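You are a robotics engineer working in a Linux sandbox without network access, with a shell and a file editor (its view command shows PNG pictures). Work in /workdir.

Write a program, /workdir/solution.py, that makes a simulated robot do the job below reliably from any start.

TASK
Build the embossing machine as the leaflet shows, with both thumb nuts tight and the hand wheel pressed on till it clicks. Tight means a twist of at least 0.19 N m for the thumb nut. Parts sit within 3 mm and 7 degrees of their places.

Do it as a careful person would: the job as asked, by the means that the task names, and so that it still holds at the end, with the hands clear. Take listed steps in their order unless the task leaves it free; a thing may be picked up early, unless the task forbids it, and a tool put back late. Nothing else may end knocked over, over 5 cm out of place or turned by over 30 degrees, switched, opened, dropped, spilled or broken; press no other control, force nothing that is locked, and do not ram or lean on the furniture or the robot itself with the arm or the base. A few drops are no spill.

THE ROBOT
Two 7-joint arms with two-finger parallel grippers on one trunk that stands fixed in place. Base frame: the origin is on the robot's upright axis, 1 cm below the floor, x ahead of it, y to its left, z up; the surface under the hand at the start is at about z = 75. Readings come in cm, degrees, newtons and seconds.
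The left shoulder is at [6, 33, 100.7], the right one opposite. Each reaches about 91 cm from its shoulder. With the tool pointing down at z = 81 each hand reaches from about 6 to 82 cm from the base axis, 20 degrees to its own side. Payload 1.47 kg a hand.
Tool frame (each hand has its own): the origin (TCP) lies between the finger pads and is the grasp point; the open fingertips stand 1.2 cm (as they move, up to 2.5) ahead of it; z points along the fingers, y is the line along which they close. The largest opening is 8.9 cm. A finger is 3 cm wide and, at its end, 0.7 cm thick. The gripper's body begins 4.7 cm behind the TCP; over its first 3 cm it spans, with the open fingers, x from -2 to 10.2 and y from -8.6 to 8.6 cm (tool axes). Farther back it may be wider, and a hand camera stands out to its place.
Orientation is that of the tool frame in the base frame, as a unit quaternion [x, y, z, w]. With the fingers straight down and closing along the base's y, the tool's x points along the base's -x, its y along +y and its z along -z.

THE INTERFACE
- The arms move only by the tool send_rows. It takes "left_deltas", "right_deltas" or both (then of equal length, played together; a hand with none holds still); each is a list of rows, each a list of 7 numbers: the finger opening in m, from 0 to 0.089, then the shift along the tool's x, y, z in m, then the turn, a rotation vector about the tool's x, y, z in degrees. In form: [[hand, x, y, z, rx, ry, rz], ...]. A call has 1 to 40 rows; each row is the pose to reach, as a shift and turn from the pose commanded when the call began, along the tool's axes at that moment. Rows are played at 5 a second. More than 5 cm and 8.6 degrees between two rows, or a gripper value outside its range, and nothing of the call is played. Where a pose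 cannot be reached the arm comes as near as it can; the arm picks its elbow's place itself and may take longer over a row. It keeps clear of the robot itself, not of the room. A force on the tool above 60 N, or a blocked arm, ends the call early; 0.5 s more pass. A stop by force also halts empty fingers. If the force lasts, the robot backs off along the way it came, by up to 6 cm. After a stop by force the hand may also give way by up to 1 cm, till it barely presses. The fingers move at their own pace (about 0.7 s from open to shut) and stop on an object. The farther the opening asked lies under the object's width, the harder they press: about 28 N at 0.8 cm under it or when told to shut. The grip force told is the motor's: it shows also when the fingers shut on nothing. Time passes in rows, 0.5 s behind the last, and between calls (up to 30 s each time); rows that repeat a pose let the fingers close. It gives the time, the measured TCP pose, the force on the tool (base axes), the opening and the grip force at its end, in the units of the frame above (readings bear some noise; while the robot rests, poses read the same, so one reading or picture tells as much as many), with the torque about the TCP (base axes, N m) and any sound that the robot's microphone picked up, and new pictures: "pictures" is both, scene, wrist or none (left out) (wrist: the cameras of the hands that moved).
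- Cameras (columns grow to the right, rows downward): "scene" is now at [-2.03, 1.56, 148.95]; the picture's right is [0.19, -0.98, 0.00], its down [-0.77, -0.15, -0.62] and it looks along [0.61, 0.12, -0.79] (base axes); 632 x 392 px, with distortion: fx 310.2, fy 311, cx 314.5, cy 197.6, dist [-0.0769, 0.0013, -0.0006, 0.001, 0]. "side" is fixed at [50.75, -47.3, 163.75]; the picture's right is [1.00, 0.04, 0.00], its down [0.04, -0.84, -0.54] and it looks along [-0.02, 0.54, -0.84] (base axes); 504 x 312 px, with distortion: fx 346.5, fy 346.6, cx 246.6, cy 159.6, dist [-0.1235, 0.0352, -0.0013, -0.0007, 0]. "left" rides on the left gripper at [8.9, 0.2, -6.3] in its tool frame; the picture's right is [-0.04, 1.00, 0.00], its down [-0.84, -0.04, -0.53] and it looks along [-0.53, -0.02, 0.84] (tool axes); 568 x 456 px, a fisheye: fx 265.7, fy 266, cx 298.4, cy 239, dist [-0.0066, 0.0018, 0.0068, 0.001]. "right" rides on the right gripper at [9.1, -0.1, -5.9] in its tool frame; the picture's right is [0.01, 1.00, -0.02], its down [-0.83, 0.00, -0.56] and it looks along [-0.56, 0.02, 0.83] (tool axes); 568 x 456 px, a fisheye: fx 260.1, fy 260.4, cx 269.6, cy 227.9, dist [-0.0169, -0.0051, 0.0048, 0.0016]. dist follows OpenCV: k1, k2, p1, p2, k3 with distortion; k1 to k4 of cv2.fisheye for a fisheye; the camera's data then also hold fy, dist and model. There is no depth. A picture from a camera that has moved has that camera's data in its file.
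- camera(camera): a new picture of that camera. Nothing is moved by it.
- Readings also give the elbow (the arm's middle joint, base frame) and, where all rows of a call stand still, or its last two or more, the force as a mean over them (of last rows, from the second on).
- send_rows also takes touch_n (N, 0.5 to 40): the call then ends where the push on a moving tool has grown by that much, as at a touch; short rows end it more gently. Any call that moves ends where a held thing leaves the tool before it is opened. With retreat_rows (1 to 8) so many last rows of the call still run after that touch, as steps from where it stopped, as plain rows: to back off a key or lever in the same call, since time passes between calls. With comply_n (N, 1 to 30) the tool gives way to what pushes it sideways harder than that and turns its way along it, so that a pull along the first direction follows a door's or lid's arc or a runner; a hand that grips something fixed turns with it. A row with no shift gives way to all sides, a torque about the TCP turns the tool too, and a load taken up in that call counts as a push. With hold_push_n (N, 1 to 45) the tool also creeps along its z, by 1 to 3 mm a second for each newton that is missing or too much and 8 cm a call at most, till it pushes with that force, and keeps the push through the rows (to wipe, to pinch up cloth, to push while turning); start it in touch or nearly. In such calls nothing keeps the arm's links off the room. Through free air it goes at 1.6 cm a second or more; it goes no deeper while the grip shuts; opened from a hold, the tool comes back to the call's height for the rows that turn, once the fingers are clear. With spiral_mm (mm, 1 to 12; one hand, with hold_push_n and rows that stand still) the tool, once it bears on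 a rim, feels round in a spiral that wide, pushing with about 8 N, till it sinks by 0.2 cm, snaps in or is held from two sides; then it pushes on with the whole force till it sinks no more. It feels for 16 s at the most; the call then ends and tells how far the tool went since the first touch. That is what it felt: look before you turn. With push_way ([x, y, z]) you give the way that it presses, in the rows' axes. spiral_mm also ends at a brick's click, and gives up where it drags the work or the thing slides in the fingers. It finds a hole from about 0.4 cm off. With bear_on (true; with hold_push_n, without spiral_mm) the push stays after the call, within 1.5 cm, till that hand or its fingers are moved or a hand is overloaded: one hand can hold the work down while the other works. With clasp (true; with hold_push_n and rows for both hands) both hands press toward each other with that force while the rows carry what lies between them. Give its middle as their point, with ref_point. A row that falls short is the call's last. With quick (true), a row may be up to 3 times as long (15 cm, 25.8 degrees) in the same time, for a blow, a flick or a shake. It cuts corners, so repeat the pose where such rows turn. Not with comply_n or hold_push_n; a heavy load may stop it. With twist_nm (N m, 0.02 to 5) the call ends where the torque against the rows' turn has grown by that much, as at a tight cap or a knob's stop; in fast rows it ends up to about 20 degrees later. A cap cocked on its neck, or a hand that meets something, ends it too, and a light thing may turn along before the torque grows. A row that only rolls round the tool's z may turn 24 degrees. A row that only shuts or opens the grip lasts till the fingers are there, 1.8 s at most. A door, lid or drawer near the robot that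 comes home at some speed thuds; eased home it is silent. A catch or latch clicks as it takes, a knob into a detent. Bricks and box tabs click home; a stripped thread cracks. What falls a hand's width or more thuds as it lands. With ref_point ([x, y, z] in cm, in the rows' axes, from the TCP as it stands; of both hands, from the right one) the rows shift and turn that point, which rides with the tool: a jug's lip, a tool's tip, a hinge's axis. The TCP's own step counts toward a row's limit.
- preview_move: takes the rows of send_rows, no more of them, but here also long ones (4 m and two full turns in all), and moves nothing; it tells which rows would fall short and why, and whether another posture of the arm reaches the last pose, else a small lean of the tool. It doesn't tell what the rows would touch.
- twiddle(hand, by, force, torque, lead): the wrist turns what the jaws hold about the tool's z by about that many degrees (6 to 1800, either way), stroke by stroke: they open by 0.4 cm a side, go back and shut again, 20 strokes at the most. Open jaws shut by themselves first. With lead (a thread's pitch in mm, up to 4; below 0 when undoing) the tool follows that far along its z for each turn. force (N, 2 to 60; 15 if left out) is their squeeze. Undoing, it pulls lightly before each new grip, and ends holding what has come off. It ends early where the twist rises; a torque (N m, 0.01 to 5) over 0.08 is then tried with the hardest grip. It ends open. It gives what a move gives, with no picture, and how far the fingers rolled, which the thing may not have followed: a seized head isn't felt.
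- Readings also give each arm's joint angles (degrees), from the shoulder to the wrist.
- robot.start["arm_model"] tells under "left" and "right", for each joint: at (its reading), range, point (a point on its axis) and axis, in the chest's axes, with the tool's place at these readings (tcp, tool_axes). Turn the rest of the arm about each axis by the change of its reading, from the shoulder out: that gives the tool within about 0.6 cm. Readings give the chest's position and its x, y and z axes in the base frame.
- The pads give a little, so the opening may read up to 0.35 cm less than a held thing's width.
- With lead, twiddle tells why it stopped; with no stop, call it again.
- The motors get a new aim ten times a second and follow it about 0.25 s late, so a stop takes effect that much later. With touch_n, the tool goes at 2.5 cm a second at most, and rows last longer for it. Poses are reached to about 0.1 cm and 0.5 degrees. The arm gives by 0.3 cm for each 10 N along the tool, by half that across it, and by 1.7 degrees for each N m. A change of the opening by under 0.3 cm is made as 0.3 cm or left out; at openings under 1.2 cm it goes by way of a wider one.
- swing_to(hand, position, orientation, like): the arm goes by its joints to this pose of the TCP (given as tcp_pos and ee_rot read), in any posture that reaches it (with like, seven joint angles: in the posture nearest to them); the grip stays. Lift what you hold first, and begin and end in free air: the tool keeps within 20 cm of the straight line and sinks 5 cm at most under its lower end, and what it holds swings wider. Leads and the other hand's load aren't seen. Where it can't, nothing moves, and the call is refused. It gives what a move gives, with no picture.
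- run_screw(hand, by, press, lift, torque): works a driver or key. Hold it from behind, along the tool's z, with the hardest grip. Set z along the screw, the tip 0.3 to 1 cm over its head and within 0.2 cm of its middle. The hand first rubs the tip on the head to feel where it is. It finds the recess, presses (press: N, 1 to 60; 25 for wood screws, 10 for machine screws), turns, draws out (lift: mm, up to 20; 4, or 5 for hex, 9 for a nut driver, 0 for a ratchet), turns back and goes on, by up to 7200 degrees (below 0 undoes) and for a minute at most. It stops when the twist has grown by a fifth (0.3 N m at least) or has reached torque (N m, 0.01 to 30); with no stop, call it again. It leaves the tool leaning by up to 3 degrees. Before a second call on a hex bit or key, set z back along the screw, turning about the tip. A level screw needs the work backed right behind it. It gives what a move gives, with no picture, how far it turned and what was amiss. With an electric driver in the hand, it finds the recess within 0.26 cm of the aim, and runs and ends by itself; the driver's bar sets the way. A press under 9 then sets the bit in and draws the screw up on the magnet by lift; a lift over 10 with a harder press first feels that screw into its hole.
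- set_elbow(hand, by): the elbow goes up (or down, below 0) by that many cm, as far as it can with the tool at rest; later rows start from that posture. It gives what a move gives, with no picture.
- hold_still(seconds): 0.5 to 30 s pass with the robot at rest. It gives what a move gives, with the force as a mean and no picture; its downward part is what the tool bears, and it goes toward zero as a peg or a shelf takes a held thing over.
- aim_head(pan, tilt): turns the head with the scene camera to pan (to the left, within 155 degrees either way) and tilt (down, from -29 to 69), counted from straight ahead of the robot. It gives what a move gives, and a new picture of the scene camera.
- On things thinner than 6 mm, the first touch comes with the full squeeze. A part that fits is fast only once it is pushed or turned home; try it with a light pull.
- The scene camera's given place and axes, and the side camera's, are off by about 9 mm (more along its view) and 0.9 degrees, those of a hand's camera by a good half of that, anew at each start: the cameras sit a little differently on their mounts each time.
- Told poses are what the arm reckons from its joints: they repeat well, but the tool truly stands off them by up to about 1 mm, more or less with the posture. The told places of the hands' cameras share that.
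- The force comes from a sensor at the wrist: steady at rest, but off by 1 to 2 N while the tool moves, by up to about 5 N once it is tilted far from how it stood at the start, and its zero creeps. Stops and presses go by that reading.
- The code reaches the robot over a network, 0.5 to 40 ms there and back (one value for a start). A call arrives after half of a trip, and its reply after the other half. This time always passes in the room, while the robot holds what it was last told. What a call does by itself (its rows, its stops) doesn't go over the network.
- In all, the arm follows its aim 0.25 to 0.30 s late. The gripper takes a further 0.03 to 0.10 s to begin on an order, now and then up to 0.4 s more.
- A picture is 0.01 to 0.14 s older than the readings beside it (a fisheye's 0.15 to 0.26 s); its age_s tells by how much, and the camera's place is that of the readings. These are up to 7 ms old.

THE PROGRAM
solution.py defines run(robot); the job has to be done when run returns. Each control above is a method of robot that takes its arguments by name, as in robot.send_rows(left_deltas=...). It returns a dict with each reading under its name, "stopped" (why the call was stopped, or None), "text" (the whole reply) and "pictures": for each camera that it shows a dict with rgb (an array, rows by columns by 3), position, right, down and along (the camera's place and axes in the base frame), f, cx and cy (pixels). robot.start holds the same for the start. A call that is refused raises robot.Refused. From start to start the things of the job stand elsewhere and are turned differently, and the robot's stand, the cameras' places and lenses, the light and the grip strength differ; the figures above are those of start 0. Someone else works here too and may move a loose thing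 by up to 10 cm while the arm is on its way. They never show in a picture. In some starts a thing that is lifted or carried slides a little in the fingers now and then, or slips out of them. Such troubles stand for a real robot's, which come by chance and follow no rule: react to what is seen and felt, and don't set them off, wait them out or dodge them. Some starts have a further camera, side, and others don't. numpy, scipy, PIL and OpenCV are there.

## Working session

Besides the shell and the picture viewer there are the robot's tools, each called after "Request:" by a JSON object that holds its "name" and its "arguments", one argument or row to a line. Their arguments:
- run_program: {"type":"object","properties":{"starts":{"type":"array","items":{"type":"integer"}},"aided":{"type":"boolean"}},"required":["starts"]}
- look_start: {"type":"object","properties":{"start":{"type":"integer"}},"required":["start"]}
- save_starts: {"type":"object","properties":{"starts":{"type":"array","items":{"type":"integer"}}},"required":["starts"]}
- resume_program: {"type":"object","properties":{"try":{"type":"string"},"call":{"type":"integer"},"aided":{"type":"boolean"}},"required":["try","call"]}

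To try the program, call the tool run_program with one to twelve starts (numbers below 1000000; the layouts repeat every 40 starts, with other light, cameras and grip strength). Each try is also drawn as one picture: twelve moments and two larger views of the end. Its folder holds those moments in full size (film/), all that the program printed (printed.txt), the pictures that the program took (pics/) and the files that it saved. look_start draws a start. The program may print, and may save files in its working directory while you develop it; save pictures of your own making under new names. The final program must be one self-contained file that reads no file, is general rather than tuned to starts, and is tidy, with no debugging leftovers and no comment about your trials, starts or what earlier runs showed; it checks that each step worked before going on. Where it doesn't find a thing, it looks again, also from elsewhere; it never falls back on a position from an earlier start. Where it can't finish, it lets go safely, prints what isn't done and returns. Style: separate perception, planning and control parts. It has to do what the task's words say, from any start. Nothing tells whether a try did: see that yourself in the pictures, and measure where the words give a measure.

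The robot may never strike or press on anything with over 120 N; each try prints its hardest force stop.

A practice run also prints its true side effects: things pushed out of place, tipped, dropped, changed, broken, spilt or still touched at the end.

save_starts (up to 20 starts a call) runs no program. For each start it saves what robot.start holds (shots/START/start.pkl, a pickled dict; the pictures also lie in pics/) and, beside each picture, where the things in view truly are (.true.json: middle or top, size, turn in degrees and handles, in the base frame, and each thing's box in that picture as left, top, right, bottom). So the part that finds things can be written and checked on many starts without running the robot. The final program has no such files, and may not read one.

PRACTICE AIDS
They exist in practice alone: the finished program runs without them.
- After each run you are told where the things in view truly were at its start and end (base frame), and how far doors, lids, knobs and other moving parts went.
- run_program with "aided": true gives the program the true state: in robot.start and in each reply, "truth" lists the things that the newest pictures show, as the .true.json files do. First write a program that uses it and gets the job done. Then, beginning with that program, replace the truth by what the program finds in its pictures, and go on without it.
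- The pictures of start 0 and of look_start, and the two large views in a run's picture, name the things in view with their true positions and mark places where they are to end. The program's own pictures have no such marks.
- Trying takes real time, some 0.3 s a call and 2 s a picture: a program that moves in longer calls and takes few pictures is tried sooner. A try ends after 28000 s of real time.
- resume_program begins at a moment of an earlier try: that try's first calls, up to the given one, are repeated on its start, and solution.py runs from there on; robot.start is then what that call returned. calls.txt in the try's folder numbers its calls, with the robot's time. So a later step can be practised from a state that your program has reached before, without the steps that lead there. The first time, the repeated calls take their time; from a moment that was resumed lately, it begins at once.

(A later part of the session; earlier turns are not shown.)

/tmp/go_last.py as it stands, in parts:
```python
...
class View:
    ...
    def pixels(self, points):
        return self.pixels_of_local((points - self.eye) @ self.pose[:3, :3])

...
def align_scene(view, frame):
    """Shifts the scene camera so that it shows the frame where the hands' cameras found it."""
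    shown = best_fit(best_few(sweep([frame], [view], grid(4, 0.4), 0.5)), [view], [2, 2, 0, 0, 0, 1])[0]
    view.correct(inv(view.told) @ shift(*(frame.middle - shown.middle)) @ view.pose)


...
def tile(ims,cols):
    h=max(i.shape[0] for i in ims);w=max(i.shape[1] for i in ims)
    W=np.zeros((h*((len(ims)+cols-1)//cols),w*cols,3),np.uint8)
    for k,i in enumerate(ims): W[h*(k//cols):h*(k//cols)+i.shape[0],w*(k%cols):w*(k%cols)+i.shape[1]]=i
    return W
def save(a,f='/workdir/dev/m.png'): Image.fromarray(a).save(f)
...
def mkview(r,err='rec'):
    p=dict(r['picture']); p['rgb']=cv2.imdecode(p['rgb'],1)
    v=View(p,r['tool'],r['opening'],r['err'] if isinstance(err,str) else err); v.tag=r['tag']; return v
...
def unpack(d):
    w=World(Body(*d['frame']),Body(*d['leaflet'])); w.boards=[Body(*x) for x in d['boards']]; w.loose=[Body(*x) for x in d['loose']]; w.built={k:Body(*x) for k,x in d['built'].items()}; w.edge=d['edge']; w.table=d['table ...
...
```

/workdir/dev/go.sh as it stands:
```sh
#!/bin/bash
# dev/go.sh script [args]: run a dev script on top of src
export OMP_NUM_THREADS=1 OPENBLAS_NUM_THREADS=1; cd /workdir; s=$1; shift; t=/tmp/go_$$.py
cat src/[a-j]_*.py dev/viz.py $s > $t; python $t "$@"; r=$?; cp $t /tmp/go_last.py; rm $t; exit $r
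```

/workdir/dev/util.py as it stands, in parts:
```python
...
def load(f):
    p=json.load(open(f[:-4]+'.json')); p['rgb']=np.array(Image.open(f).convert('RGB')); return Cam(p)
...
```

View /workdir/runs/035_start60/film.png

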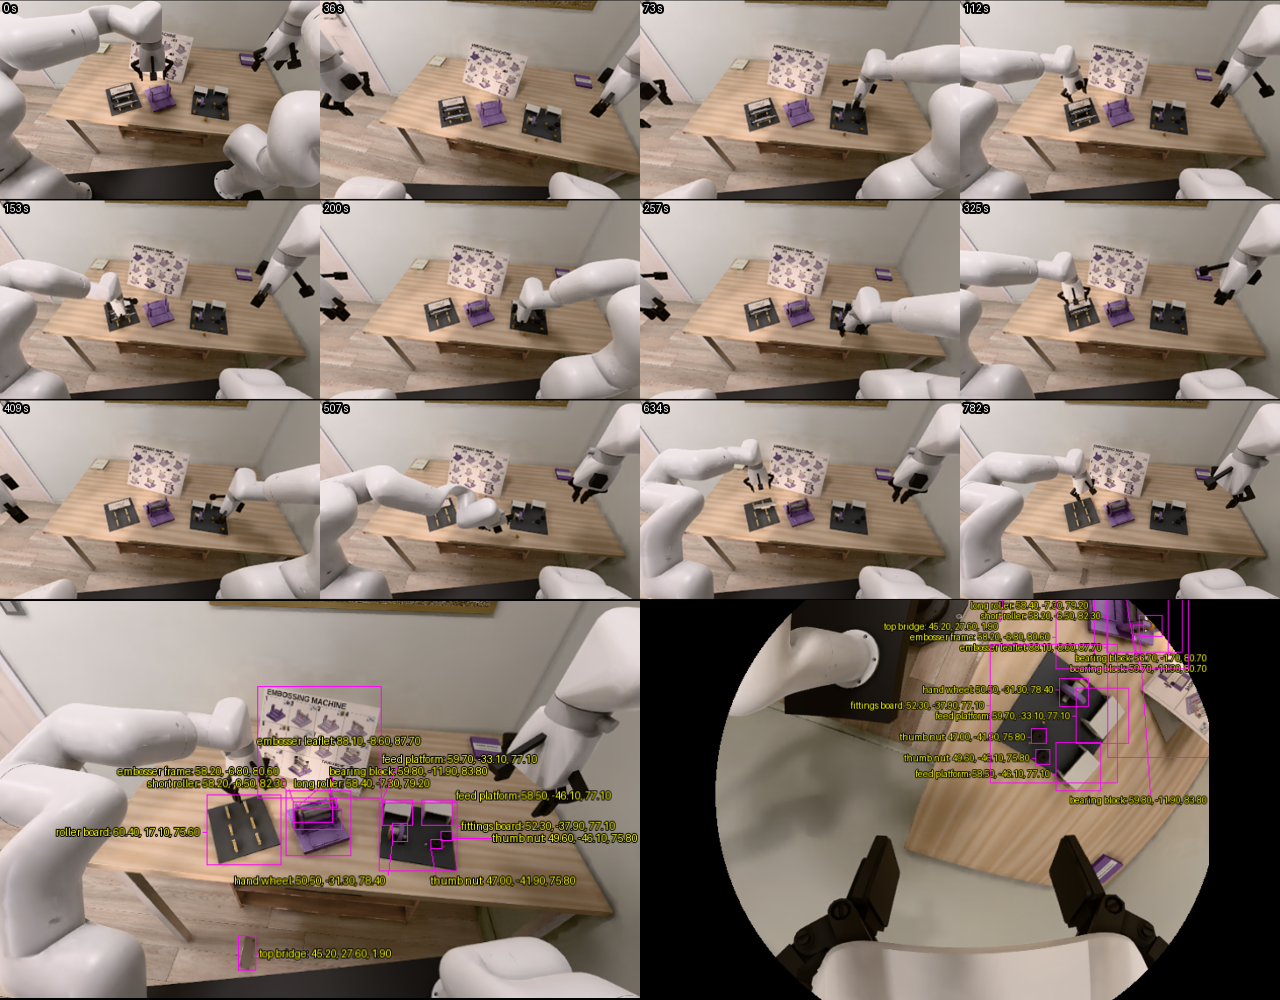

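```bash
cd /workdir && ls && wc -l src/*.py && grep -n "def find_table_edge" -A48 src/d_finding.py
```

```text
dev
pics
runs
shots
solution.py
src
start0
   202 src/a_geometry.py
   149 src/b_shapes.py
   267 src/c_vision.py
   331 src/d_finding.py
   189 src/e_reach.py
   339 src/f_plans.py
   152 src/g_arm.py
   188 src/h_bench.py
   525 src/i_job.py
  2342 total
110:def find_table_edge(view, things):
111-    """A point on the table's front edge, and the direction into the table."""
112-    corners = np.vstack([carry(thing.placement, thing.shape.solids[0]) for thing in things])
113-    middle, best = np.r_[corners[:, :2].mean(0), corners[:, 2].min()], (0, None, None)
114-    for yaw in range(-16, 17):
115-        inward, along = turn("z", yaw)[:3, :2].T
116-        depths = ((corners - middle) @ inward).min() + np.arange(1.0, -22, -0.25)
117-        points = middle + depths[:, None, None] * inward + np.arange(-40, 40, 2.0)[:, None] * along
118-        colours = np.log(np.maximum(view.colours(view.pixels(points)), 0) + 10)
119-        steps = np.percentile(norm(colours[4:] - colours[:-4], axis=2), 35, axis=1)
120-        first = np.argmax(steps > 0.5 * steps.max())
121-        first += steps[first:first + 5].argmax()
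122-        if steps[first] > best[0]:
123-            best = steps[first], middle + depths[first + 2] * inward, inward
124-    return best[1:]
125-
126-
127-def refit_board(board, views, screens):
128-    """A board fitted anew from close by, and how well it matches."""
129-    guesses = spun(board.kind, board.pose[:3, 3], board.scale, heading(board.pose) + np.arange(0, 360, 90))
130-    guesses = best_few(sweep(guesses, views, grid(3, 0.3), 0.5, screens), 4)
131-    return best_fit(guesses, views, LEVEL, (8, 5, 3, 2), screens)
132-
133-
134-# How parts are looked for: the size and height of the patch of colour that they show (none, where their colour
135-# tells too little), how far they may lie from its middle, the pitch of the search, the step and the period of
136-# their yaw when upright, and the heights over the ground at which rails, cradles or a peg may carry them.
137-SEARCHES = {
138-    "platform": ((5.5, 3.7), 3.0, 0.35, 9, 180, (0,)),
139-    "bridge": ((7.0, 1.3), 5.4, 0.45, 6, 180, (0.1, 0.8, 1.5)),
140-    "wheel": ((4.0, 3.9), 2.1, 0.3, 12, 360, (0, 0.65)),
141-    "block": ((1.7, 1.1), 0.9, 0.15, 18, 360, (0,)),
142-    "nut": (None, 2.4, 0.2, 15, 15, (0,)),
143-    "short roller": (None, 3.0, 0.5, 8, 360, (0, 0.6)),
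144-}
145-
146-
147-def search_kind(kind):
148-    """Both rollers are looked for by what they have in common."""
149-    return "short roller" if kind == "long roller" else kind
150-
151-
152-def settle(guesses, views, world):
153-    """The best fit of a resting part. It is taken to lie askew only where that matches clearly better."""
154-    levelled, reaches, screens = guesses, (6, 4, 3, 2, 2), world.things()
155-    if guesses[0].kind.endswith("roller"):
156-        levelled = guesses = guesses[:3] + [guess.at(guess.pose @ turn("z", 180)) for guess in guesses[:2]]
157-    if guesses[0].radius < 3:
158-        reaches, lying = (3, 2, 2), [laid_flat(guess, world.ground(guess.middle[None])[0]) for guess in guesses]
```

```bash
cd /workdir && cat src/h_bench.py && grep -n "edge" src/*.py | head -60
```

```text
# =====================================================================================================
# Control: moving about the table and looking at it
# =====================================================================================================

TOLD_TABLE = 74.5
KIT = {"bridge": 1, "short roller": 2, "platform": 2, "wheel": 1, "block": 4, "nut": 2}


class Bench:
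    """Both arms at the table, with what is known of it. One arm works while the other waits aside."""

    def __init__(self, robot):
        self.link = Link(robot)
        self.arms = {side: Arm(self.link, side) for side in ("left", "right")}
        self.world, self.parked = None, set()
        self.trails, self.astray = {}, []

    def other(self, arm):
        return self.arms["left" if arm.side == "right" else "right"]

    def nearest_arm(self, point):
        return min(self.arms.values(), key=lambda arm: norm(point - arm.reach.shoulder))

    def room(self, arm, headroom=0.0):
        """The clearance of the hand and its load, as a function of its pose."""
        other, opening = self.other(arm), max(arm.grip, arm.opening)
        things = [hand_at(other.pose, other.opening)] + (self.world.things() if self.world else [])
        floor = headroom + (self.world.table if self.world else TOLD_TABLE)
        loads = [arm.load] if arm.load else []
        return lambda pose: clearance([hand_at(pose, opening)] + [load.at(pose @ load.pose) for load in loads], things, floor)

    def travel(self, arm, poses, headroom=0.0):
        """Goes to the first of the poses, in a posture from which the others can be reached."""
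        posture, strain = arm.reach.posture(poses)
        if not np.isfinite(strain):
            posture, strain = arm.reach.posture(poses[:1])
        if not np.isfinite(strain):
            raise Trouble(f"the {arm.side} arm does not reach")
        arm.travel(poses[0], posture, self.room(arm, headroom), (self.world.table if self.world else TOLD_TABLE) + 10)

    def park(self, arm):
        if arm not in self.parked:
            place = np.array([32, 42 * np.sign(arm.reach.shoulder[1]), 112])
            yaw = arm.reach.bearing(place) + 180 - arm.reach.roll_sense * np.clip(arm.joints[6], -120, 120)
            self.travel(arm, [shift(*place) @ turn("z", yaw) @ TOOL_DOWN], 0 if self.world else 13)
            self.parked.add(arm)

    def go(self, arm, poses, headroom=0.0):
        self.park(self.other(arm))
        self.parked.discard(arm)
        self.travel(arm, poses, headroom)

    def views_by(self, arm, target, distances, slant, headroom=4.0, earlier=()):
        """Pictures of the target from different sides, one for each distance from which the hand can look."""
        views = []
        for distance in distances:
            plan = plan_view(arm.reach, arm.joints, target, self.room(arm, headroom), distance,
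                             [view.eye for view in list(earlier) + views], slant)
            if plan:
                self.go(arm, plan[:1], headroom)
                views.append(arm.look())
        return views

    def views_of(self, arm, *request):
        """Such pictures by this hand, wide open, or else by the other."""
        for hand in (arm, self.other(arm)):
            if not hand.load:
                hand.grip = WIDE_OPEN
            if views := self.views_by(hand, *request):
                return views
        raise Trouble("the hands find no place to look from")

    def scene_view(self, pan):
        for arm in self.arms.values():
            self.park(arm)
        return View(self.link.call("aim_head", pan=float(pan), tilt=47.0)["pictures"]["scene"])

    def survey(self):
        """Finds the frame, the leaflet, the boards and the parts."""
        for pan in (0, 25, -25):
            scene = self.scene_view(pan)
            frame, merit = find_frame_roughly(scene, TOLD_TABLE)
            if merit > FRAME_SEEN:
                break
        else:
            raise Trouble("the frame is not to be seen")
        # Until the leaflet is found, the hands keep off the room behind the frame.
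        world = self.world = World(frame, Body("leaflet", shift(23) @ shift(*frame.pose[:3, 3]) @ turn("z", -90)))
        frame_views = self.calibrate_hands()
        for pan in np.degrees(np.arctan2(*world.frame.pose[1::-1, 3])) + np.array([0, 12, -12]):
            scene = self.scene_view(pan)
            align_scene(scene, world.frame)
            world.leaflet = find_leaflet([scene] + frame_views, world.frame)[0]
            boards, merit = find_boards(scene, world.frame)
            note('boards', round(merit, 2))
            if merit > BOARD_SEEN:
                world.boards, world.loose, world.edge = boards, [], find_table_edge(scene, boards + [world.frame])
                if self.survey_board(1) and self.survey_board(0):
                    return
        raise Trouble("the boards with the parts are not to be seen")

    def survey_board(self, n):
        """Looks at a board from close by and finds the parts round it. Returns whether the board is there."""
        world, board = self.world, self.world.boards[n]
        views = self.views_of(self.nearest_arm(board.middle), board.pose[:3, 3], (24, 24, 24), 18, 6.0)
        world.boards[n], merit = refit_board(board, views, [world.frame])
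        note('board', round(merit, 2))
        if merit > BOARD_SEEN:
            for kind in KIT:
                if (kind in ROLLER_BOARD_KINDS) == (board.kind == "roller board"):
                    self.register(kind, views, board.pose[:3, 3], 9 if kind == "short roller" else 20)
        return merit > BOARD_SEEN

    def calibrate_hands(self):
        """Looks at the frame with both hands, which tells its place, the kit's scale and the cameras' mounts."""
        world, views_by_hand = self.world, []
        for arm in self.arms.values():
            views = []
            for distance, arm.grip in ((26, WIDE_OPEN), (18, 4.0), (22, WIDE_OPEN)):
                placed = bool(views or views_by_hand)
                views += self.views_by(arm, world.frame.pose[:3, 3] + (0, 0, 4), [distance], 30, 6 if placed else 12, views)
                if not views:
                    raise Trouble(f"the {arm.side} hand finds no place to look from")
                if not placed:
                    world.frame = self.frame_in(views)
            mount_error = mount_from_pads(views)
            for view in views:
                view.correct(mount_error)
            views_by_hand.append(views)
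        frame, support = calibrate(self.frame_in(views_by_hand[0]), views_by_hand)
        if support < 0.55:
            raise Trouble("the frame could not be measured")
        world.frame, world.table = frame, frame.pose[2, 3]
        for arm, views in zip(self.arms.values(), views_by_hand):
            arm.mount_error = views[0].mount_error
        return sum(views_by_hand, [])

    def frame_in(self, views):
        guesses = spun("frame", self.world.frame.pose[:3, 3], 1.0, range(-180, 0, 5))
        return best_few(sweep(guesses, views, grid(12, 0.5, (-1.5, -0.5, 0.5)), 0.7))[0]

    def missing(self, kind):
        kind = search_kind(kind)
        return KIT[kind] - sum(search_kind(part.kind) == kind for part in self.world.loose + self.world.fitted)

    def register(self, kind, views, centre, extent):
        """Takes note of the missing parts of a kind that the views show round the centre."""
        world, count = self.world, self.missing(kind)
        fits = find_parts(search_kind(kind), RESTS[kind][:1], count, views, centre, extent, world)
        if len(RESTS[kind]) > 1 and sum(merit > PART_SEEN * (1.4 if part.radius < 3 else 1) for part, merit in fits) < count:
            fits = find_parts(kind, RESTS[kind], count, views, centre, extent, world)
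        note('found', kind, [(round(float(m), 2), round(tilt(b.pose)), b.middle.round(1).tolist()) for b, m in fits])
        found = [body for body, merit in fits if merit > PART_SEEN]
        if kind.endswith("roller") and found and not any(part.kind == "long roller" for part in world.things()):
            longest, merit = ranked((roller, shaft_end_merit(roller, views, world.things())) for roller in found)[0]
            if merit > 0.2 or len(found) == count:
                found[found.index(longest)] = Body("long roller", longest.pose, longest.scale)
        world.loose += found

    def lose(self, kind, *places):
        """Takes note that a part has gone astray near these places."""
        self.trails[kind] = list(places) + self.trails.get(kind, [])[:4]
        self.astray += [(kind, place) for place in places]

    def look_round(self, kind, place):
        place = np.r_[place[:2], self.world.table]
        try:
            self.register(kind, self.views_of(self.nearest_arm(place), place, (22, 22, 22), 25, 6.0), place, 15)
        except Trouble as trouble:
            print(f"looking for the {kind}: {trouble}")

    def search(self, kind):
        """Looks for the parts that went astray; then, until one of this kind is known, all over the table."""
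        world = self.world
        while self.astray:
            lost, place = self.astray.pop(0)
            if self.missing(lost):
                self.look_round(lost, place)
        places = self.trails.get(kind, []) + [world.boards[kind not in ROLLER_BOARD_KINDS].middle, world.frame.middle]
        further = [place for place in places[0] + grid(90, 18) + (9, 9, 0)
                   if world.inside_edge(place) > -4 and norm((place - self.nearest_arm(place).reach.shoulder)[:2]) < 80]
        for place in places + sorted(further, key=lambda place: norm(place - places[0]))[:10]:
            if not any(part.kind == kind for part in world.loose):
                self.look_round(kind, place)
        if not any(part.kind == kind for part in world.loose):
            raise Trouble(f"no {kind} is to be seen")


src/a_geometry.py:93:    """A union of convex solids, with points along its edges for matching against pictures."""
src/a_geometry.py:104:        edges = np.vstack([self._edge_points(hull, spacing) for hull in hulls])
src/a_geometry.py:105:        edges = np.vstack([edges[self._is_crease(edges)]] + [self._rim_points(*hole) for hole in holes])
src/a_geometry.py:106:        self.points, self.tangents, self.side_a, self.side_b = edges.transpose(1, 0, 2)
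src/a_geometry.py:113:    def _edge_points(hull, spacing):
src/a_geometry.py:124:    def _is_crease(self, edges):
src/a_geometry.py:125:        """False for edges that are buried, or that are only the seam of two solids in a flat face."""
src/a_geometry.py:126:        points, tangents, side = edges[:, 0], edges[:, 1], edges[:, 2]
src/a_geometry.py:154:    def edges_seen(self, eye):
src/a_geometry.py:155:        """Indices of the edge points that show from the eye."""
src/c_vision.py:23:        self._edge_maps = {}
src/c_vision.py:105:        """Indices, pixels and pixel normals of the body's edge points that this view shows."""
src/c_vision.py:107:        index = body.shape.edges_seen(carry(inv(placement), self.eye))
src/c_vision.py:114:    def edge_maps(self, spread):
src/c_vision.py:115:        """Edge strength, up to 100, for eight directions, spread over so many pixels; a crossing edge counts against."""
src/c_vision.py:116:        if spread not in self._edge_maps:
src/c_vision.py:128:            self._edge_maps[spread] = (100 * np.stack(maps) - 40 * np.roll(maps, 4, axis=0)).astype(np.int8)
src/c_vision.py:129:        return self._edge_maps[spread]
src/c_vision.py:131:    def nearest_edges(self, pixels, normals, reach):
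src/c_vision.py:132:        """For each pixel, how far along its normal a like-directed edge lies, and how clear that is (0 to 1)."""
src/c_vision.py:150:def edge_equations(sightings, values, free, reach, screens):
src/c_vision.py:151:    """For all edge points: how they move with the free parameters, how far off they lie, and how clear that is."""
src/c_vision.py:157:            miss, clearness = view.nearest_edges(pixels, normals, reach)
src/c_vision.py:165:def fit_edges(sightings, spreads, reaches, screens=(), first_guess=0.0):
src/c_vision.py:166:    """Finds the parameters under which modelled edges lie best on the edges in the pictures.
src/c_vision.py:169:    Returns them, with the share of the edge points that found their edge.
src/c_vision.py:175:        slopes, misses, weights = edge_equations(sightings, values, free, reach, screens)
src/c_vision.py:187:    """The body moved onto its edges in the views, and the share of its edges found.
src/c_vision.py:198:    step, support = fit_edges(lambda step: list(itertools.product(views, [moved(step)])), spreads, reaches, screens)
src/c_vision.py:229:    """How well the edges of bodies match their views, for shifts that lie a pitch apart in the bodies' axes."""
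src/c_vision.py:241:        scores += view.edge_maps(spread)[(directions, *cells)].sum(1) / 100
src/d_finding.py:34:    values, support = fit_edges(sightings, spreads, (12, 9, 6, 4, 3, 2, 2), first_guess=guess)
src/d_finding.py:64:    """How surely, up to 1, the views show the body there: by its edges, its colour, and how much of it is in sight."""
src/d_finding.py:65:    shares = sorted(len(view.outline(body, screens)[0]) / max(len(body.shape.edges_seen(carry(inv(body.placement), view.eye))), 1)
src/d_finding.py:72:    """The best of some guesses after each was moved onto its edges, and how well it matches (up to 1)."""
src/d_finding.py:110:def find_table_edge(view, things):
src/d_finding.py:111:    """A point on the table's front edge, and the direction into the table."""
src/d_finding.py:199:        if world.inside_edge(body.middle) > -2.5 and not is_post(body, world) and not any(overlap(body, other) for other in rivals):
src/d_finding.py:210:    return sightings(fit_edges(sightings, [2, 2, 0.1, 0, 0, 10] + [0.06] * 3 * len(views), (4, 3, 2, 2), screens)[0])[-1][1]
src/d_finding.py:226:    """The frame fitted anew near a pose, and the share of its edges found."""
src/d_finding.py:237:    """The frame wherever it has been pushed, and the share of its edges found."""
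src/d_finding.py:245:    """A held part, in the tool's axes, as the views show it, and the share of its edges found.
src/d_finding.py:253:    def edges_shown(held):
src/d_finding.py:257:        step, support = fit_edges(lambda step: [(view, load.at(view.tool @ slid(guess, step))) for view in views],
src/d_finding.py:260:        support *= min(1.0, edges_shown(seen) / max(edges_shown(load), 1))
src/d_finding.py:297:        self.boards, self.edge = [], None
src/d_finding.py:327:    def inside_edge(self, points):
src/d_finding.py:328:        """How far points lie behind the table's front edge."""
src/d_finding.py:329:        return (points - self.edge[0]) @ self.edge[1]
src/f_plans.py:210:        places = places[world.inside_edge(places) > girth + 2.0]
src/f_plans.py:222:        merit += np.minimum(world.inside_edge(places), 10) * (1.5 if part.kind == "wheel" else 0.2)
src/f_plans.py:307:        margin = world.inside_edge(corners @ poses[:, :3, :3].swapaxes(1, 2) + poses[:, None, :3, 3]).min(1)
src/f_plans.py:317:            return min((abs(carry(inv(pose), crowd)[:, :2]) - half).max(1).min(), world.inside_edge(carry(pose, corners)).min() + 4)
src/h_bench.py:97:                world.boards, world.loose, world.edge = boards, [], find_table_edge(scene, boards + [world.frame])
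src/h_bench.py:181:                   if world.inside_edge(place) > -4 and norm((place - self.nearest_arm(place).reach.shoulder)[:2]) < 80]
src/i_job.py:503:        """Slides the machine away from the table's edge, if it stands too near it."""
```

```bash
cd /workdir && cat dev/viz.py && cat dev/mksurv.py && ls /tmp/surv && ls runs | tail -30
```

```text
import json,glob,pickle,time,sys
from PIL import Image
np.set_printoptions(precision=3,suppress=True,linewidth=170)
def loadpic(f):
    p=json.load(open(f[:-4]+'.json')); p['rgb']=np.array(Image.open(f).convert('RGB')); return p
def tile(ims,cols):
    h=max(i.shape[0] for i in ims);w=max(i.shape[1] for i in ims)
    W=np.zeros((h*((len(ims)+cols-1)//cols),w*cols,3),np.uint8)
    for k,i in enumerate(ims): W[h*(k//cols):h*(k//cols)+i.shape[0],w*(k%cols):w*(k%cols)+i.shape[1]]=i
    return W
def save(a,f='/workdir/dev/m.png'): Image.fromarray(a).save(f)
def draw(v,bodies,size=450,screens=(),gamma=1.3,focus=None,half=None,dots=True):
    outs=[v.outline(b,screens)[1] for b in bodies]
    if isinstance(focus,str): c=np.array(v.rgb.shape[1::-1])/2; h=c[0]
    elif focus is not None: c=v.pixels(np.asarray(focus,float)); h=half
    else:
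        P=outs[0] if len(outs[0]) else np.array([[0,0],[568,456.]]); c=(P.min(0)+P.max(0))/2; h=half or np.ptp(P,axis=0).max()/2+10
    k=size/(2*h); sg=-1 if v.fisheye else 1
    M=np.array([[sg*k,0,size/2-sg*k*c[0]],[0,sg*k,size/2-sg*k*c[1]]])
    im=cv2.warpAffine((255*(v.rgb/255)**(1/gamma)).astype(np.uint8),M,(size,size),flags=cv2.INTER_CUBIC)
    for n,P in enumerate(outs if dots else []):
        for p in P@M[:,:2].T+M[:,2]:
            if k>1.5: cv2.circle(im,(int(p[0]*16),int(p[1]*16)),14,[(0,255,0),(255,0,0),(0,255,255),(255,255,0)][n%4],-1,cv2.LINE_AA,4)
            elif 0<=p[0]<size-1 and 0<=p[1]<size-1: im[int(p[1]+.5),int(p[0]+.5)]=[(0,255,0),(255,0,0),(0,255,255),(255,255,0)][n%4]
    return im
def truth(s):
    th={}
    for f in glob.glob(f'/workdir/shots/{s}/pics/*.true.json'):
        for t in json.load(open(f))['things']: th[(t['name'],tuple(t['centre']))]=t
    return list(th.values())

def records(run):
    out=[]
    with open(f'/workdir/runs/{run}/views.pkl','rb') as f:
        while True:
            try: out.append(pickle.load(f))
            except EOFError: break
    return out
def mkview(r,err='rec'):
    p=dict(r['picture']); p['rgb']=cv2.imdecode(p['rgb'],1)
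    v=View(p,r['tool'],r['opening'],r['err'] if isinstance(err,str) else err); v.tag=r['tag']; return v
def raw(r):
    im=cv2.imdecode(r['picture']['rgb'],1)
    return np.ascontiguousarray(im[::-1,::-1]) if r['tool'] is not None else im
def alltruth(R):
    T={}
    for r in R:
        for t in r['truth'] or []: T[(t['name'],tuple(t['centre']))]=t
    return list(T.values())
def named(T,n): return [t for t in T if t['name']==n]
SETS=[r.split('/')[-1] for r in sorted(glob.glob('/workdir/runs/01[01]_*'))]
def dataset(run):
    R=records(run); T=alltruth(R); have={t['name'] for t in T}; T+=[t for t in truth(int(run.split('start')[1])%40) if t['name'] not in have]
    E,F,s=pickle.load(open('/workdir/dev/cal5.pkl','rb'))[run]
    V=[mkview(r,None if r['tool'] is None else E[r['tag']=='right']) for r in R]
    return V,T,Body('frame',F,s)
def tbody(t,kind,s=1.): return Body(kind,shift(*t['centre'][:2],t['foot_top_z'][0])@turn('z',t['yaw']),s)
NM={'platform':'feed platform','bridge':'top bridge','wheel':'hand wheel','nut':'thumb nut','block':'bearing block','frame':'embosser frame'}
def pack(w):
    b=lambda x:(x.kind,x.pose,x.scale)
    return dict(frame=b(w.frame),leaflet=b(w.leaflet),boards=[b(x) for x in w.boards],loose=[b(x) for x in w.loose],built={k:b(x) for k,x in w.built.items()},edge=w.edge,table=w.table)
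def unpack(d):
    w=World(Body(*d['frame']),Body(*d['leaflet'])); w.boards=[Body(*x) for x in d['boards']]; w.loose=[Body(*x) for x in d['loose']]; w.built={k:Body(*x) for k,x in d['built'].items()}; w.edge=d['edge']; w.table=d['table']; return w
def reaches_of(n):
    s=pickle.load(open(f'/workdir/shots/{n%40}/start.pkl','rb')); chest=shift(*s['chest position']); chest[:3,:3]=np.array(s['chest axes']).T
    return {k:Reach(s['arm_model'][k],chest) for k in ('left','right')}
def topview(w,P,g=None,k=4):
    im=np.full((100*k//2+60,130*k,3),255,np.uint8); px=lambda p:(int((65-p[1])*k),int((98-p[0])*k))
    for b in w.things()+([w.frame.at(g)] if g is not None else []):
        for s in b.shape.solids:
            c=cv2.convexHull(np.array([px(p) for p in carry(b.placement,s)])); cv2.polylines(im,[c],True,(255,0,0) if g is not None and b.pose is g else (0,0,0),1)
    p,n=w.edge; t=np.array([-n[1],n[0],0]); cv2.line(im,px(p-70*t),px(p+70*t),(0,150,0),1)
    for r in P.reaches.values():
        for h,col in((3,(0,0,255)),(16,(0,200,255))):
            R=max(d for d in np.arange(50,80,.25) if r.slack(shift(r.shoulder[0]+d,r.shoulder[1],w.table+h)@TOOL_DOWN)>.8); cv2.circle(im,px(r.shoulder),int(R*k),col,1)
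    return im
note=lambda *a: print(">>",*a) if "-v" in sys.argv else None
# survey views + state + truth -> /tmp/surv/run.pkl
import re,os
os.makedirs('/tmp/surv',exist_ok=True)
for d in sorted(glob.glob('runs/'+sys.argv[1]+'_*')):
    run=d[5:]; n=0; found=False
    for l in open(d+'/log.txt'):
        m=re.search(r' camera .* view (\d+)',l)
        if m: n=int(m.group(1))
        found|=l.startswith('>> found')
        if '=====' in l: call=int(re.search(r'call (\d+)',l).group(1)); break
    if not found: continue
    R=[]
    with open(d+'/views.pkl','rb') as f:
        for _ in range(n+1): R.append(pickle.load(f))
    pickle.dump(dict(R=R,state=pickle.load(open(f'{d}/state_{call}.pkl','rb'))),open(f'/tmp/surv/{run}.pkl','wb'))
025_start1.pkl
025_start14.pkl
025_start15.pkl
025_start26.pkl
026_start12.pkl
026_start13.pkl
026_start14.pkl
026_start17.pkl
026_start21.pkl
026_start22.pkl
026_start23.pkl
026_start3.pkl
026_start4.pkl
026_start7.pkl
027_start0.pkl
027_start2.pkl
027_start22.pkl
027_start24.pkl
027_start25.pkl
027_start27.pkl
027_start28.pkl
027_start29.pkl
027_start30.pkl
027_start7.pkl
032_start0.pkl
032_start22.pkl
032_start31.pkl
032_start32.pkl
032_start33.pkl
032_start34.pkl
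032_start35.pkl
032_start36.pkl
032_start37.pkl
032_start7.pkl
033_start45.pkl
033_start46.pkl
033_start48.pkl
033_start49.pkl
033_start56.pkl
033_start58.pkl
033_start59.pkl
033_start60.pkl
033_start78.pkl
033_start79.pkl
027_start28
027_start29
027_start30
027_start7
028_start22
029_start22
030_start7
031_start22
032_start0
032_start22
032_start31
032_start32
032_start33
032_start34
032_start35
032_start36
032_start37
032_start7
033_start45
033_start46
033_start48
033_start49
033_start56
033_start58
033_start59
033_start60
033_start78
033_start79
034_start79
035_start60
```

```bash
cd /workdir && sed -n 175,339p src/f_plans.py
```

```text
                picking[side, k] = self.picking(side, part, grasps[k])
            effort, opening = picking[side, k]
            if np.isfinite(effort):
                patience -= 1
                effort += self.placing(side, part, grasps[k], [shift(*offset) @ goals[n] for offset in offsets] + [goals[n]])
                if np.isfinite(effort) and (best is None or cost + effort < best.cost):
                    best = Transfer(side, grasps[k], opening, n, cost + effort)
        return best

    def to_seat(self, part, seat, patience=40):
        """The best transfer into the seat. The wheel goes on from the right, while the left hand backs its shaft."""
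        frame, planner = self.world.frame.pose, Planner(self.world, {"right": self.reaches["right"]}) if part.kind == "wheel" else self
        return planner.transfer(part, seating_grasps(part.kind, part.scale), [frame @ pose for pose in seat.poses],
                                seat.way @ frame[:3, :3].T, patience)

    def next_part(self, seat):
        """The part to take for a seat, with its transfer if there is one. One that has fallen on the machine goes first."""
        def effort(part, plan):
            takeable = bool(plan) or self.can_take(part)
            fallen = self.world.ground(part.middle[None])[0] > self.world.table + 1.0
            return (plan.cost if plan else 100 + tilt(part.pose) - 50 * takeable) - 1000 * (fallen and takeable)

        plans = [(part, self.to_seat(part, seat, 5)) for part in self.world.loose if part.kind == seat.kind]
        return min(plans, key=lambda pair: effort(*pair))

    def without(self, *parts):
        """A planner for the table as it would be without these loose parts."""
        world = copy.copy(self.world)
        world.loose = [part for part in world.loose if part not in parts]
        return Planner(world, self.reaches)

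    def free_spots(self, part, shunned=None):
        """Level places with room for the part: far from a shunned point, or else where both arms reach."""
        world, girth = self.world, part.scale * norm(part.shape.corners[:, :2], axis=1).max()
        places = grid(45, 1.5) + (55, 0, 0)
        places = places[world.inside_edge(places) > girth + 2.0]
        places[:, 2] = world.ground(places)
        ring = lathe("z", ((0, girth + 0.7),), sides=8)
        level = np.all([world.ground(places + offset) == places[:, 2] for offset in ring], axis=0)
        crowd = np.vstack([thing.probes for thing in world.things(but=part)])
        room = np.full(len(places), np.inf)
        for height in np.unique(places[:, 2]):
            here = places[:, 2] == height
            room[here] = KDTree(crowd[crowd[:, 2] > height + 0.3, :2]).query(places[here, :2])[0] - girth
        tools = np.array([shift(*place) @ shift(z=4) @ TOOL_DOWN for place in places])
        slacks = np.array([reach.slack(tools) for reach in self.reaches.values()])
        merit = 2 * np.minimum(room, 3.0) + np.minimum(slacks.max(0), 3) - norm(places - part.middle, axis=1) / 15
        merit += np.minimum(world.inside_edge(places), 10) * (1.5 if part.kind == "wheel" else 0.2)
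        if shunned is None:
            merit += np.clip(slacks.min(0), -8, 3)
        else:
            merit += np.minimum(np.minimum(*(norm(places - point, axis=1) for point in (shunned, world.frame.middle))), 22)
        spots = []
        for k in np.argsort(-merit):
            if level[k] and room[k] > 0.8 and slacks[:, k].max() > -3 and all(norm(places[k] - spot) > 5 for spot in spots):
                spots.append(places[k])
        return spots[:8]

    def to_any(self, part, goals):
        """The best transfer after which the part looks as at one of the goals, with its goal."""
        goals = [goal @ same for goal in goals for same in symmetries(part.kind, part.scale)]
        plan = goals and self.transfer(part, moving_grasps(part.kind, part.scale), goals, [(0, 0, 2.0)])
        return (plan, goals[plan.goal]) if plan else None

    def to_better_place(self, part, seat):
        """A transfer to a free spot from which the part can be seated; failing that, to any spot."""
        spots, later = self.free_spots(part), self.without(part)
        for spot in spots:
            onward = ranked((goal, -plan.cost) for goal in resting_poses(part, spot) if (plan := later.to_seat(part.at(goal), seat, 0)))
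            if move := self.to_any(part, [goal for goal, merit in onward if merit > onward[0][1] - 1.5]):
                return move
        return self.to_spots(part, spots)

    def to_spots(self, part, spots):
        """A transfer to one of the spots. A part that has fallen over and can't be set upright is turned halfway."""
        slants = (0, 45, 30) if part.kind == "bridge" else (0, 15, 30)
        manners = [(slant, tipped) for tipped in range(1 if part.pose[2, 2] > 0.8 else 3) for slant in slants]
        for manner, spot in itertools.product(manners, spots):
            if move := self.to_any(part, resting_poses(part, spot, *manner)):
                return move
        return None

    def can_take(self, part):
        grasps = [grasp._replace(carried=grasp.hold) for grasp in moving_grasps(part.kind, part.scale)]
        return self.transfer(part, grasps, [part.pose], [(0, 0, 2.0)], 0) is not None

    def in_the_way(self, part):
        """A loose part that keeps the hands from this one and can be taken out of the way."""
        near = sorted((other for other in self.world.loose if other is not part), key=lambda other: other.distance(part.probes).min())[:4]
        for others in itertools.chain(itertools.combinations(near, 1), itertools.combinations(near, 2)):
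            if self.without(*others).can_take(part):
                for other in others:
                    if self.to_spots(other, self.free_spots(other, part.middle)):
                        return other
        return None

    def aside(self, side, part, hold, width):
        """A pose in which the arm can put down the part that it holds."""
        for tipped, spot in itertools.product(range(4), self.free_spots(part)):
            goals = [goal @ same for goal in resting_poses(part, spot, 0, tipped) for same in symmetries(part.kind, part.scale)]
            for goal in sorted(goals, key=lambda goal: (goal @ hold)[2, 2])[:24]:
                if np.isfinite(self.placing(side, part, Grasp(hold, hold, width, 0.0), [shift(z=2.0) @ goal, goal])):
                    return goal
        return None

    # ----- where the frame stands

    def station_cost(self, poses, seats):
        """How badly the arms reach the seats with the frame at each of the poses."""
        world, cost = self.world, np.zeros(len(poses))
        for seat in seats:
            place = seat.poses[0][:3, 3]
            hand = shift(*place) @ shift(z=max(seat.way[0, 2], 3.0) + 3.0)
            leans = {"platform": turn("x", -10 * np.sign(place[1])), "wheel": turn("y", 25)}
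            tools = poses @ hand @ leans.get(seat.kind, np.eye(4)) @ TOOL_DOWN
            short = {side: np.maximum(0, 2.0 - reach.slack(tools)) for side, reach in self.reaches.items()}
            owner = "left" if seat.kind in ROLLER_BOARD_KINDS else "right"
            cost += 3 * np.minimum(*short.values()) + 0.6 * np.minimum(short[owner], 10.0 if seat.kind == "platform" else 2.0)
            if seat.kind == "wheel":
                cost += 3 * short["right"] + 3 * np.maximum(0, 2.0 - self.reaches["left"].slack(poses @ shift(z=3) @ bracing(world.scale, 0)))
                crowd = np.vstack([thing.probes for thing in [world.leaflet] + world.boards])
                tall = KDTree(crowd[crowd[:, 2] > world.table + 1.7, :2])
                cost += 2 * np.maximum(0, 7.0 - tall.query((poses @ shift(*place + seat.way[0]))[:, :2, 3])[0])
        return cost

    def station(self, due, later):
        """A better pose to which the frame can slide, so that the arms reach the seats; None if it stands well."""
        world, frame = self.world, self.world.frame
        yaws = range(-130, 131, 10) if world.built else range(-60, 61, 5)
        moves = np.array([(0, 0, 0), *itertools.product(range(-20, 9), range(-16, 17), yaws)], float)
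        poses = np.array([shift(x, y) @ frame.pose @ turn("z", yaw) for x, y, yaw in moves])
        half, corners = frame.scale * frame.shape.high[:2], frame.scale * frame.shape.solids[0]
        margin = world.inside_edge(corners @ poses[:, :3, :3].swapaxes(1, 2) + poses[:, None, :3, 3]).min(1)
        cost = self.station_cost(poses, due) + 0.3 * self.station_cost(poses, later)
        cost += 0.8 * np.maximum(0, 1.0 - margin) if later else 3.0 * np.maximum(0, 1.5 - margin)
        for part in world.loose:
            cost += np.maximum(0, 3.5 + part.radius - (abs((inv(poses) @ np.r_[part.middle, 1])[:, :2]) - half).max(1))
        cost += norm(moves[:, :2], axis=1) / 20 + abs(moves[:, 2]) / 60
        crowd = np.vstack([thing.probes for thing in [world.leaflet] + world.boards + world.loose])
        crowd = crowd[(crowd[:, 2] < world.table + 6) & (norm(crowd - frame.middle, axis=1) < 40)]

        def room(pose):
            return min((abs(carry(inv(pose), crowd)[:, :2]) - half).max(1).min(), world.inside_edge(carry(pose, corners)).min() + 4)

        for k in np.argsort(cost):
            if cost[k] > cost[0] - 1.0:
                break
            if margin[k] > -1.5 and room(poses[k]) > 1.0 and all(
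                    room(between(frame.pose, poses[k], share)) > min(0.6, room(frame.pose) - 0.1) for share in np.linspace(0.1, 0.9, 9)):
                return poses[k]
        return None

    def frame_slide(self, goal):
        """The transfer that slides the frame to the goal: by the bridge's handle once that is fast, else by an upright."""
        world, scale, leans = self.world, self.world.scale, range(-40, 41, 10)
        kinds = [part.kind for part in world.built.values()]
        if "nut" in kinds:
            world = copy.copy(world)
            world.frame, world.built = world.machine, {}
            grasps = pinches((0, 0, (UPRIGHT_TOP + 1.9) * scale), 1.25 * scale, (0.9, 0.6, 0.3), leans)
        else:
            grasps = [grasp for a in (-1, 1) for grasp in
                      pinches(scale * np.array([a * STUD[0], -a * 0.9, 9.0]), 0.8 * scale, (0.9, 0.5), leans, [turn("z", 90)])
                      + pinches(scale * np.array([a * STUD[0], 0, 9.5]), 5.2 * scale, (1.5,), leans, cost=1.0)]
        return Planner(world, self.reaches).transfer(world.frame, grasps, [goal], [(0, 0, 0)])
```

```bash
cd /workdir && cat > dev/edge.py <<'EOF'
ims=[]
for f in sorted(glob.glob('/tmp/surv/'+sys.argv[1]+'.pkl')):
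    D=pickle.load(open(f,'rb')); st=D['state']; w=unpack(st['world'] if 'world' in st else st)
    sc=[r for r in D['R'] if r['tool'] is None][-1]; v=mkview(sc); align_scene(v,w.frame)
    p,n=w.edge; t=np.array([-n[1],n[0],0]); im=np.ascontiguousarray(v.rgb.astype(np.uint8))
    for q in v.pixels(p+np.arange(-50,50,2.)[:,None]*t): cv2.circle(im,(int(q[0]),int(q[1])),1,(0,255,0),-1)
    print(f[10:-4],p.round(1),round(np.degrees(np.arctan2(n[1],n[0]))), 'x at y=0', round(float(p@n/n[0]),1), 'dist', round(float(p@n),1))
    cv2.putText(im,f[10:-4],(5,15),0,0.5,(255,0,0),1)
    ims.append(im if len(sys.argv)<3 else cv2.resize(im,None,fx=float(sys.argv[2]),fy=float(sys.argv[2]),interpolation=cv2.INTER_AREA))
save(tile(ims,int(sys.argv[3]) if len(sys.argv)>3 else 1))
EOF
dev/go.sh dev/edge.py '033*' 0.7 3
```

```text
033_start45 [36.9 13.1 74.3] 14 x at y=0 40.2 dist 39.0
033_start46 [37.   0.7 74.6] 10 x at y=0 37.1 dist 36.5
033_start48 [49.2  4.4 74.4] 8 x at y=0 49.8 dist 49.4
033_start49 [40.8  5.9 73.5] 9 x at y=0 41.7 dist 41.2
033_start56 [46.4 -1.  73.6] -13 x at y=0 46.6 dist 45.4
033_start58 [48.5  7.5 73.2] 13 x at y=0 50.2 dist 48.9
033_start59 [34.3 -2.3 73.5] -1 x at y=0 34.4 dist 34.4
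033_start60 [16.5 -8.5 74.4] -1 x at y=0 16.7 dist 16.7
033_start78 [49.3 -3.2 74. ] -7 x at y=0 49.7 dist 49.3
033_start79 [49.4 17.2 74.5] 12 x at y=0 53.0 dist 51.9
```

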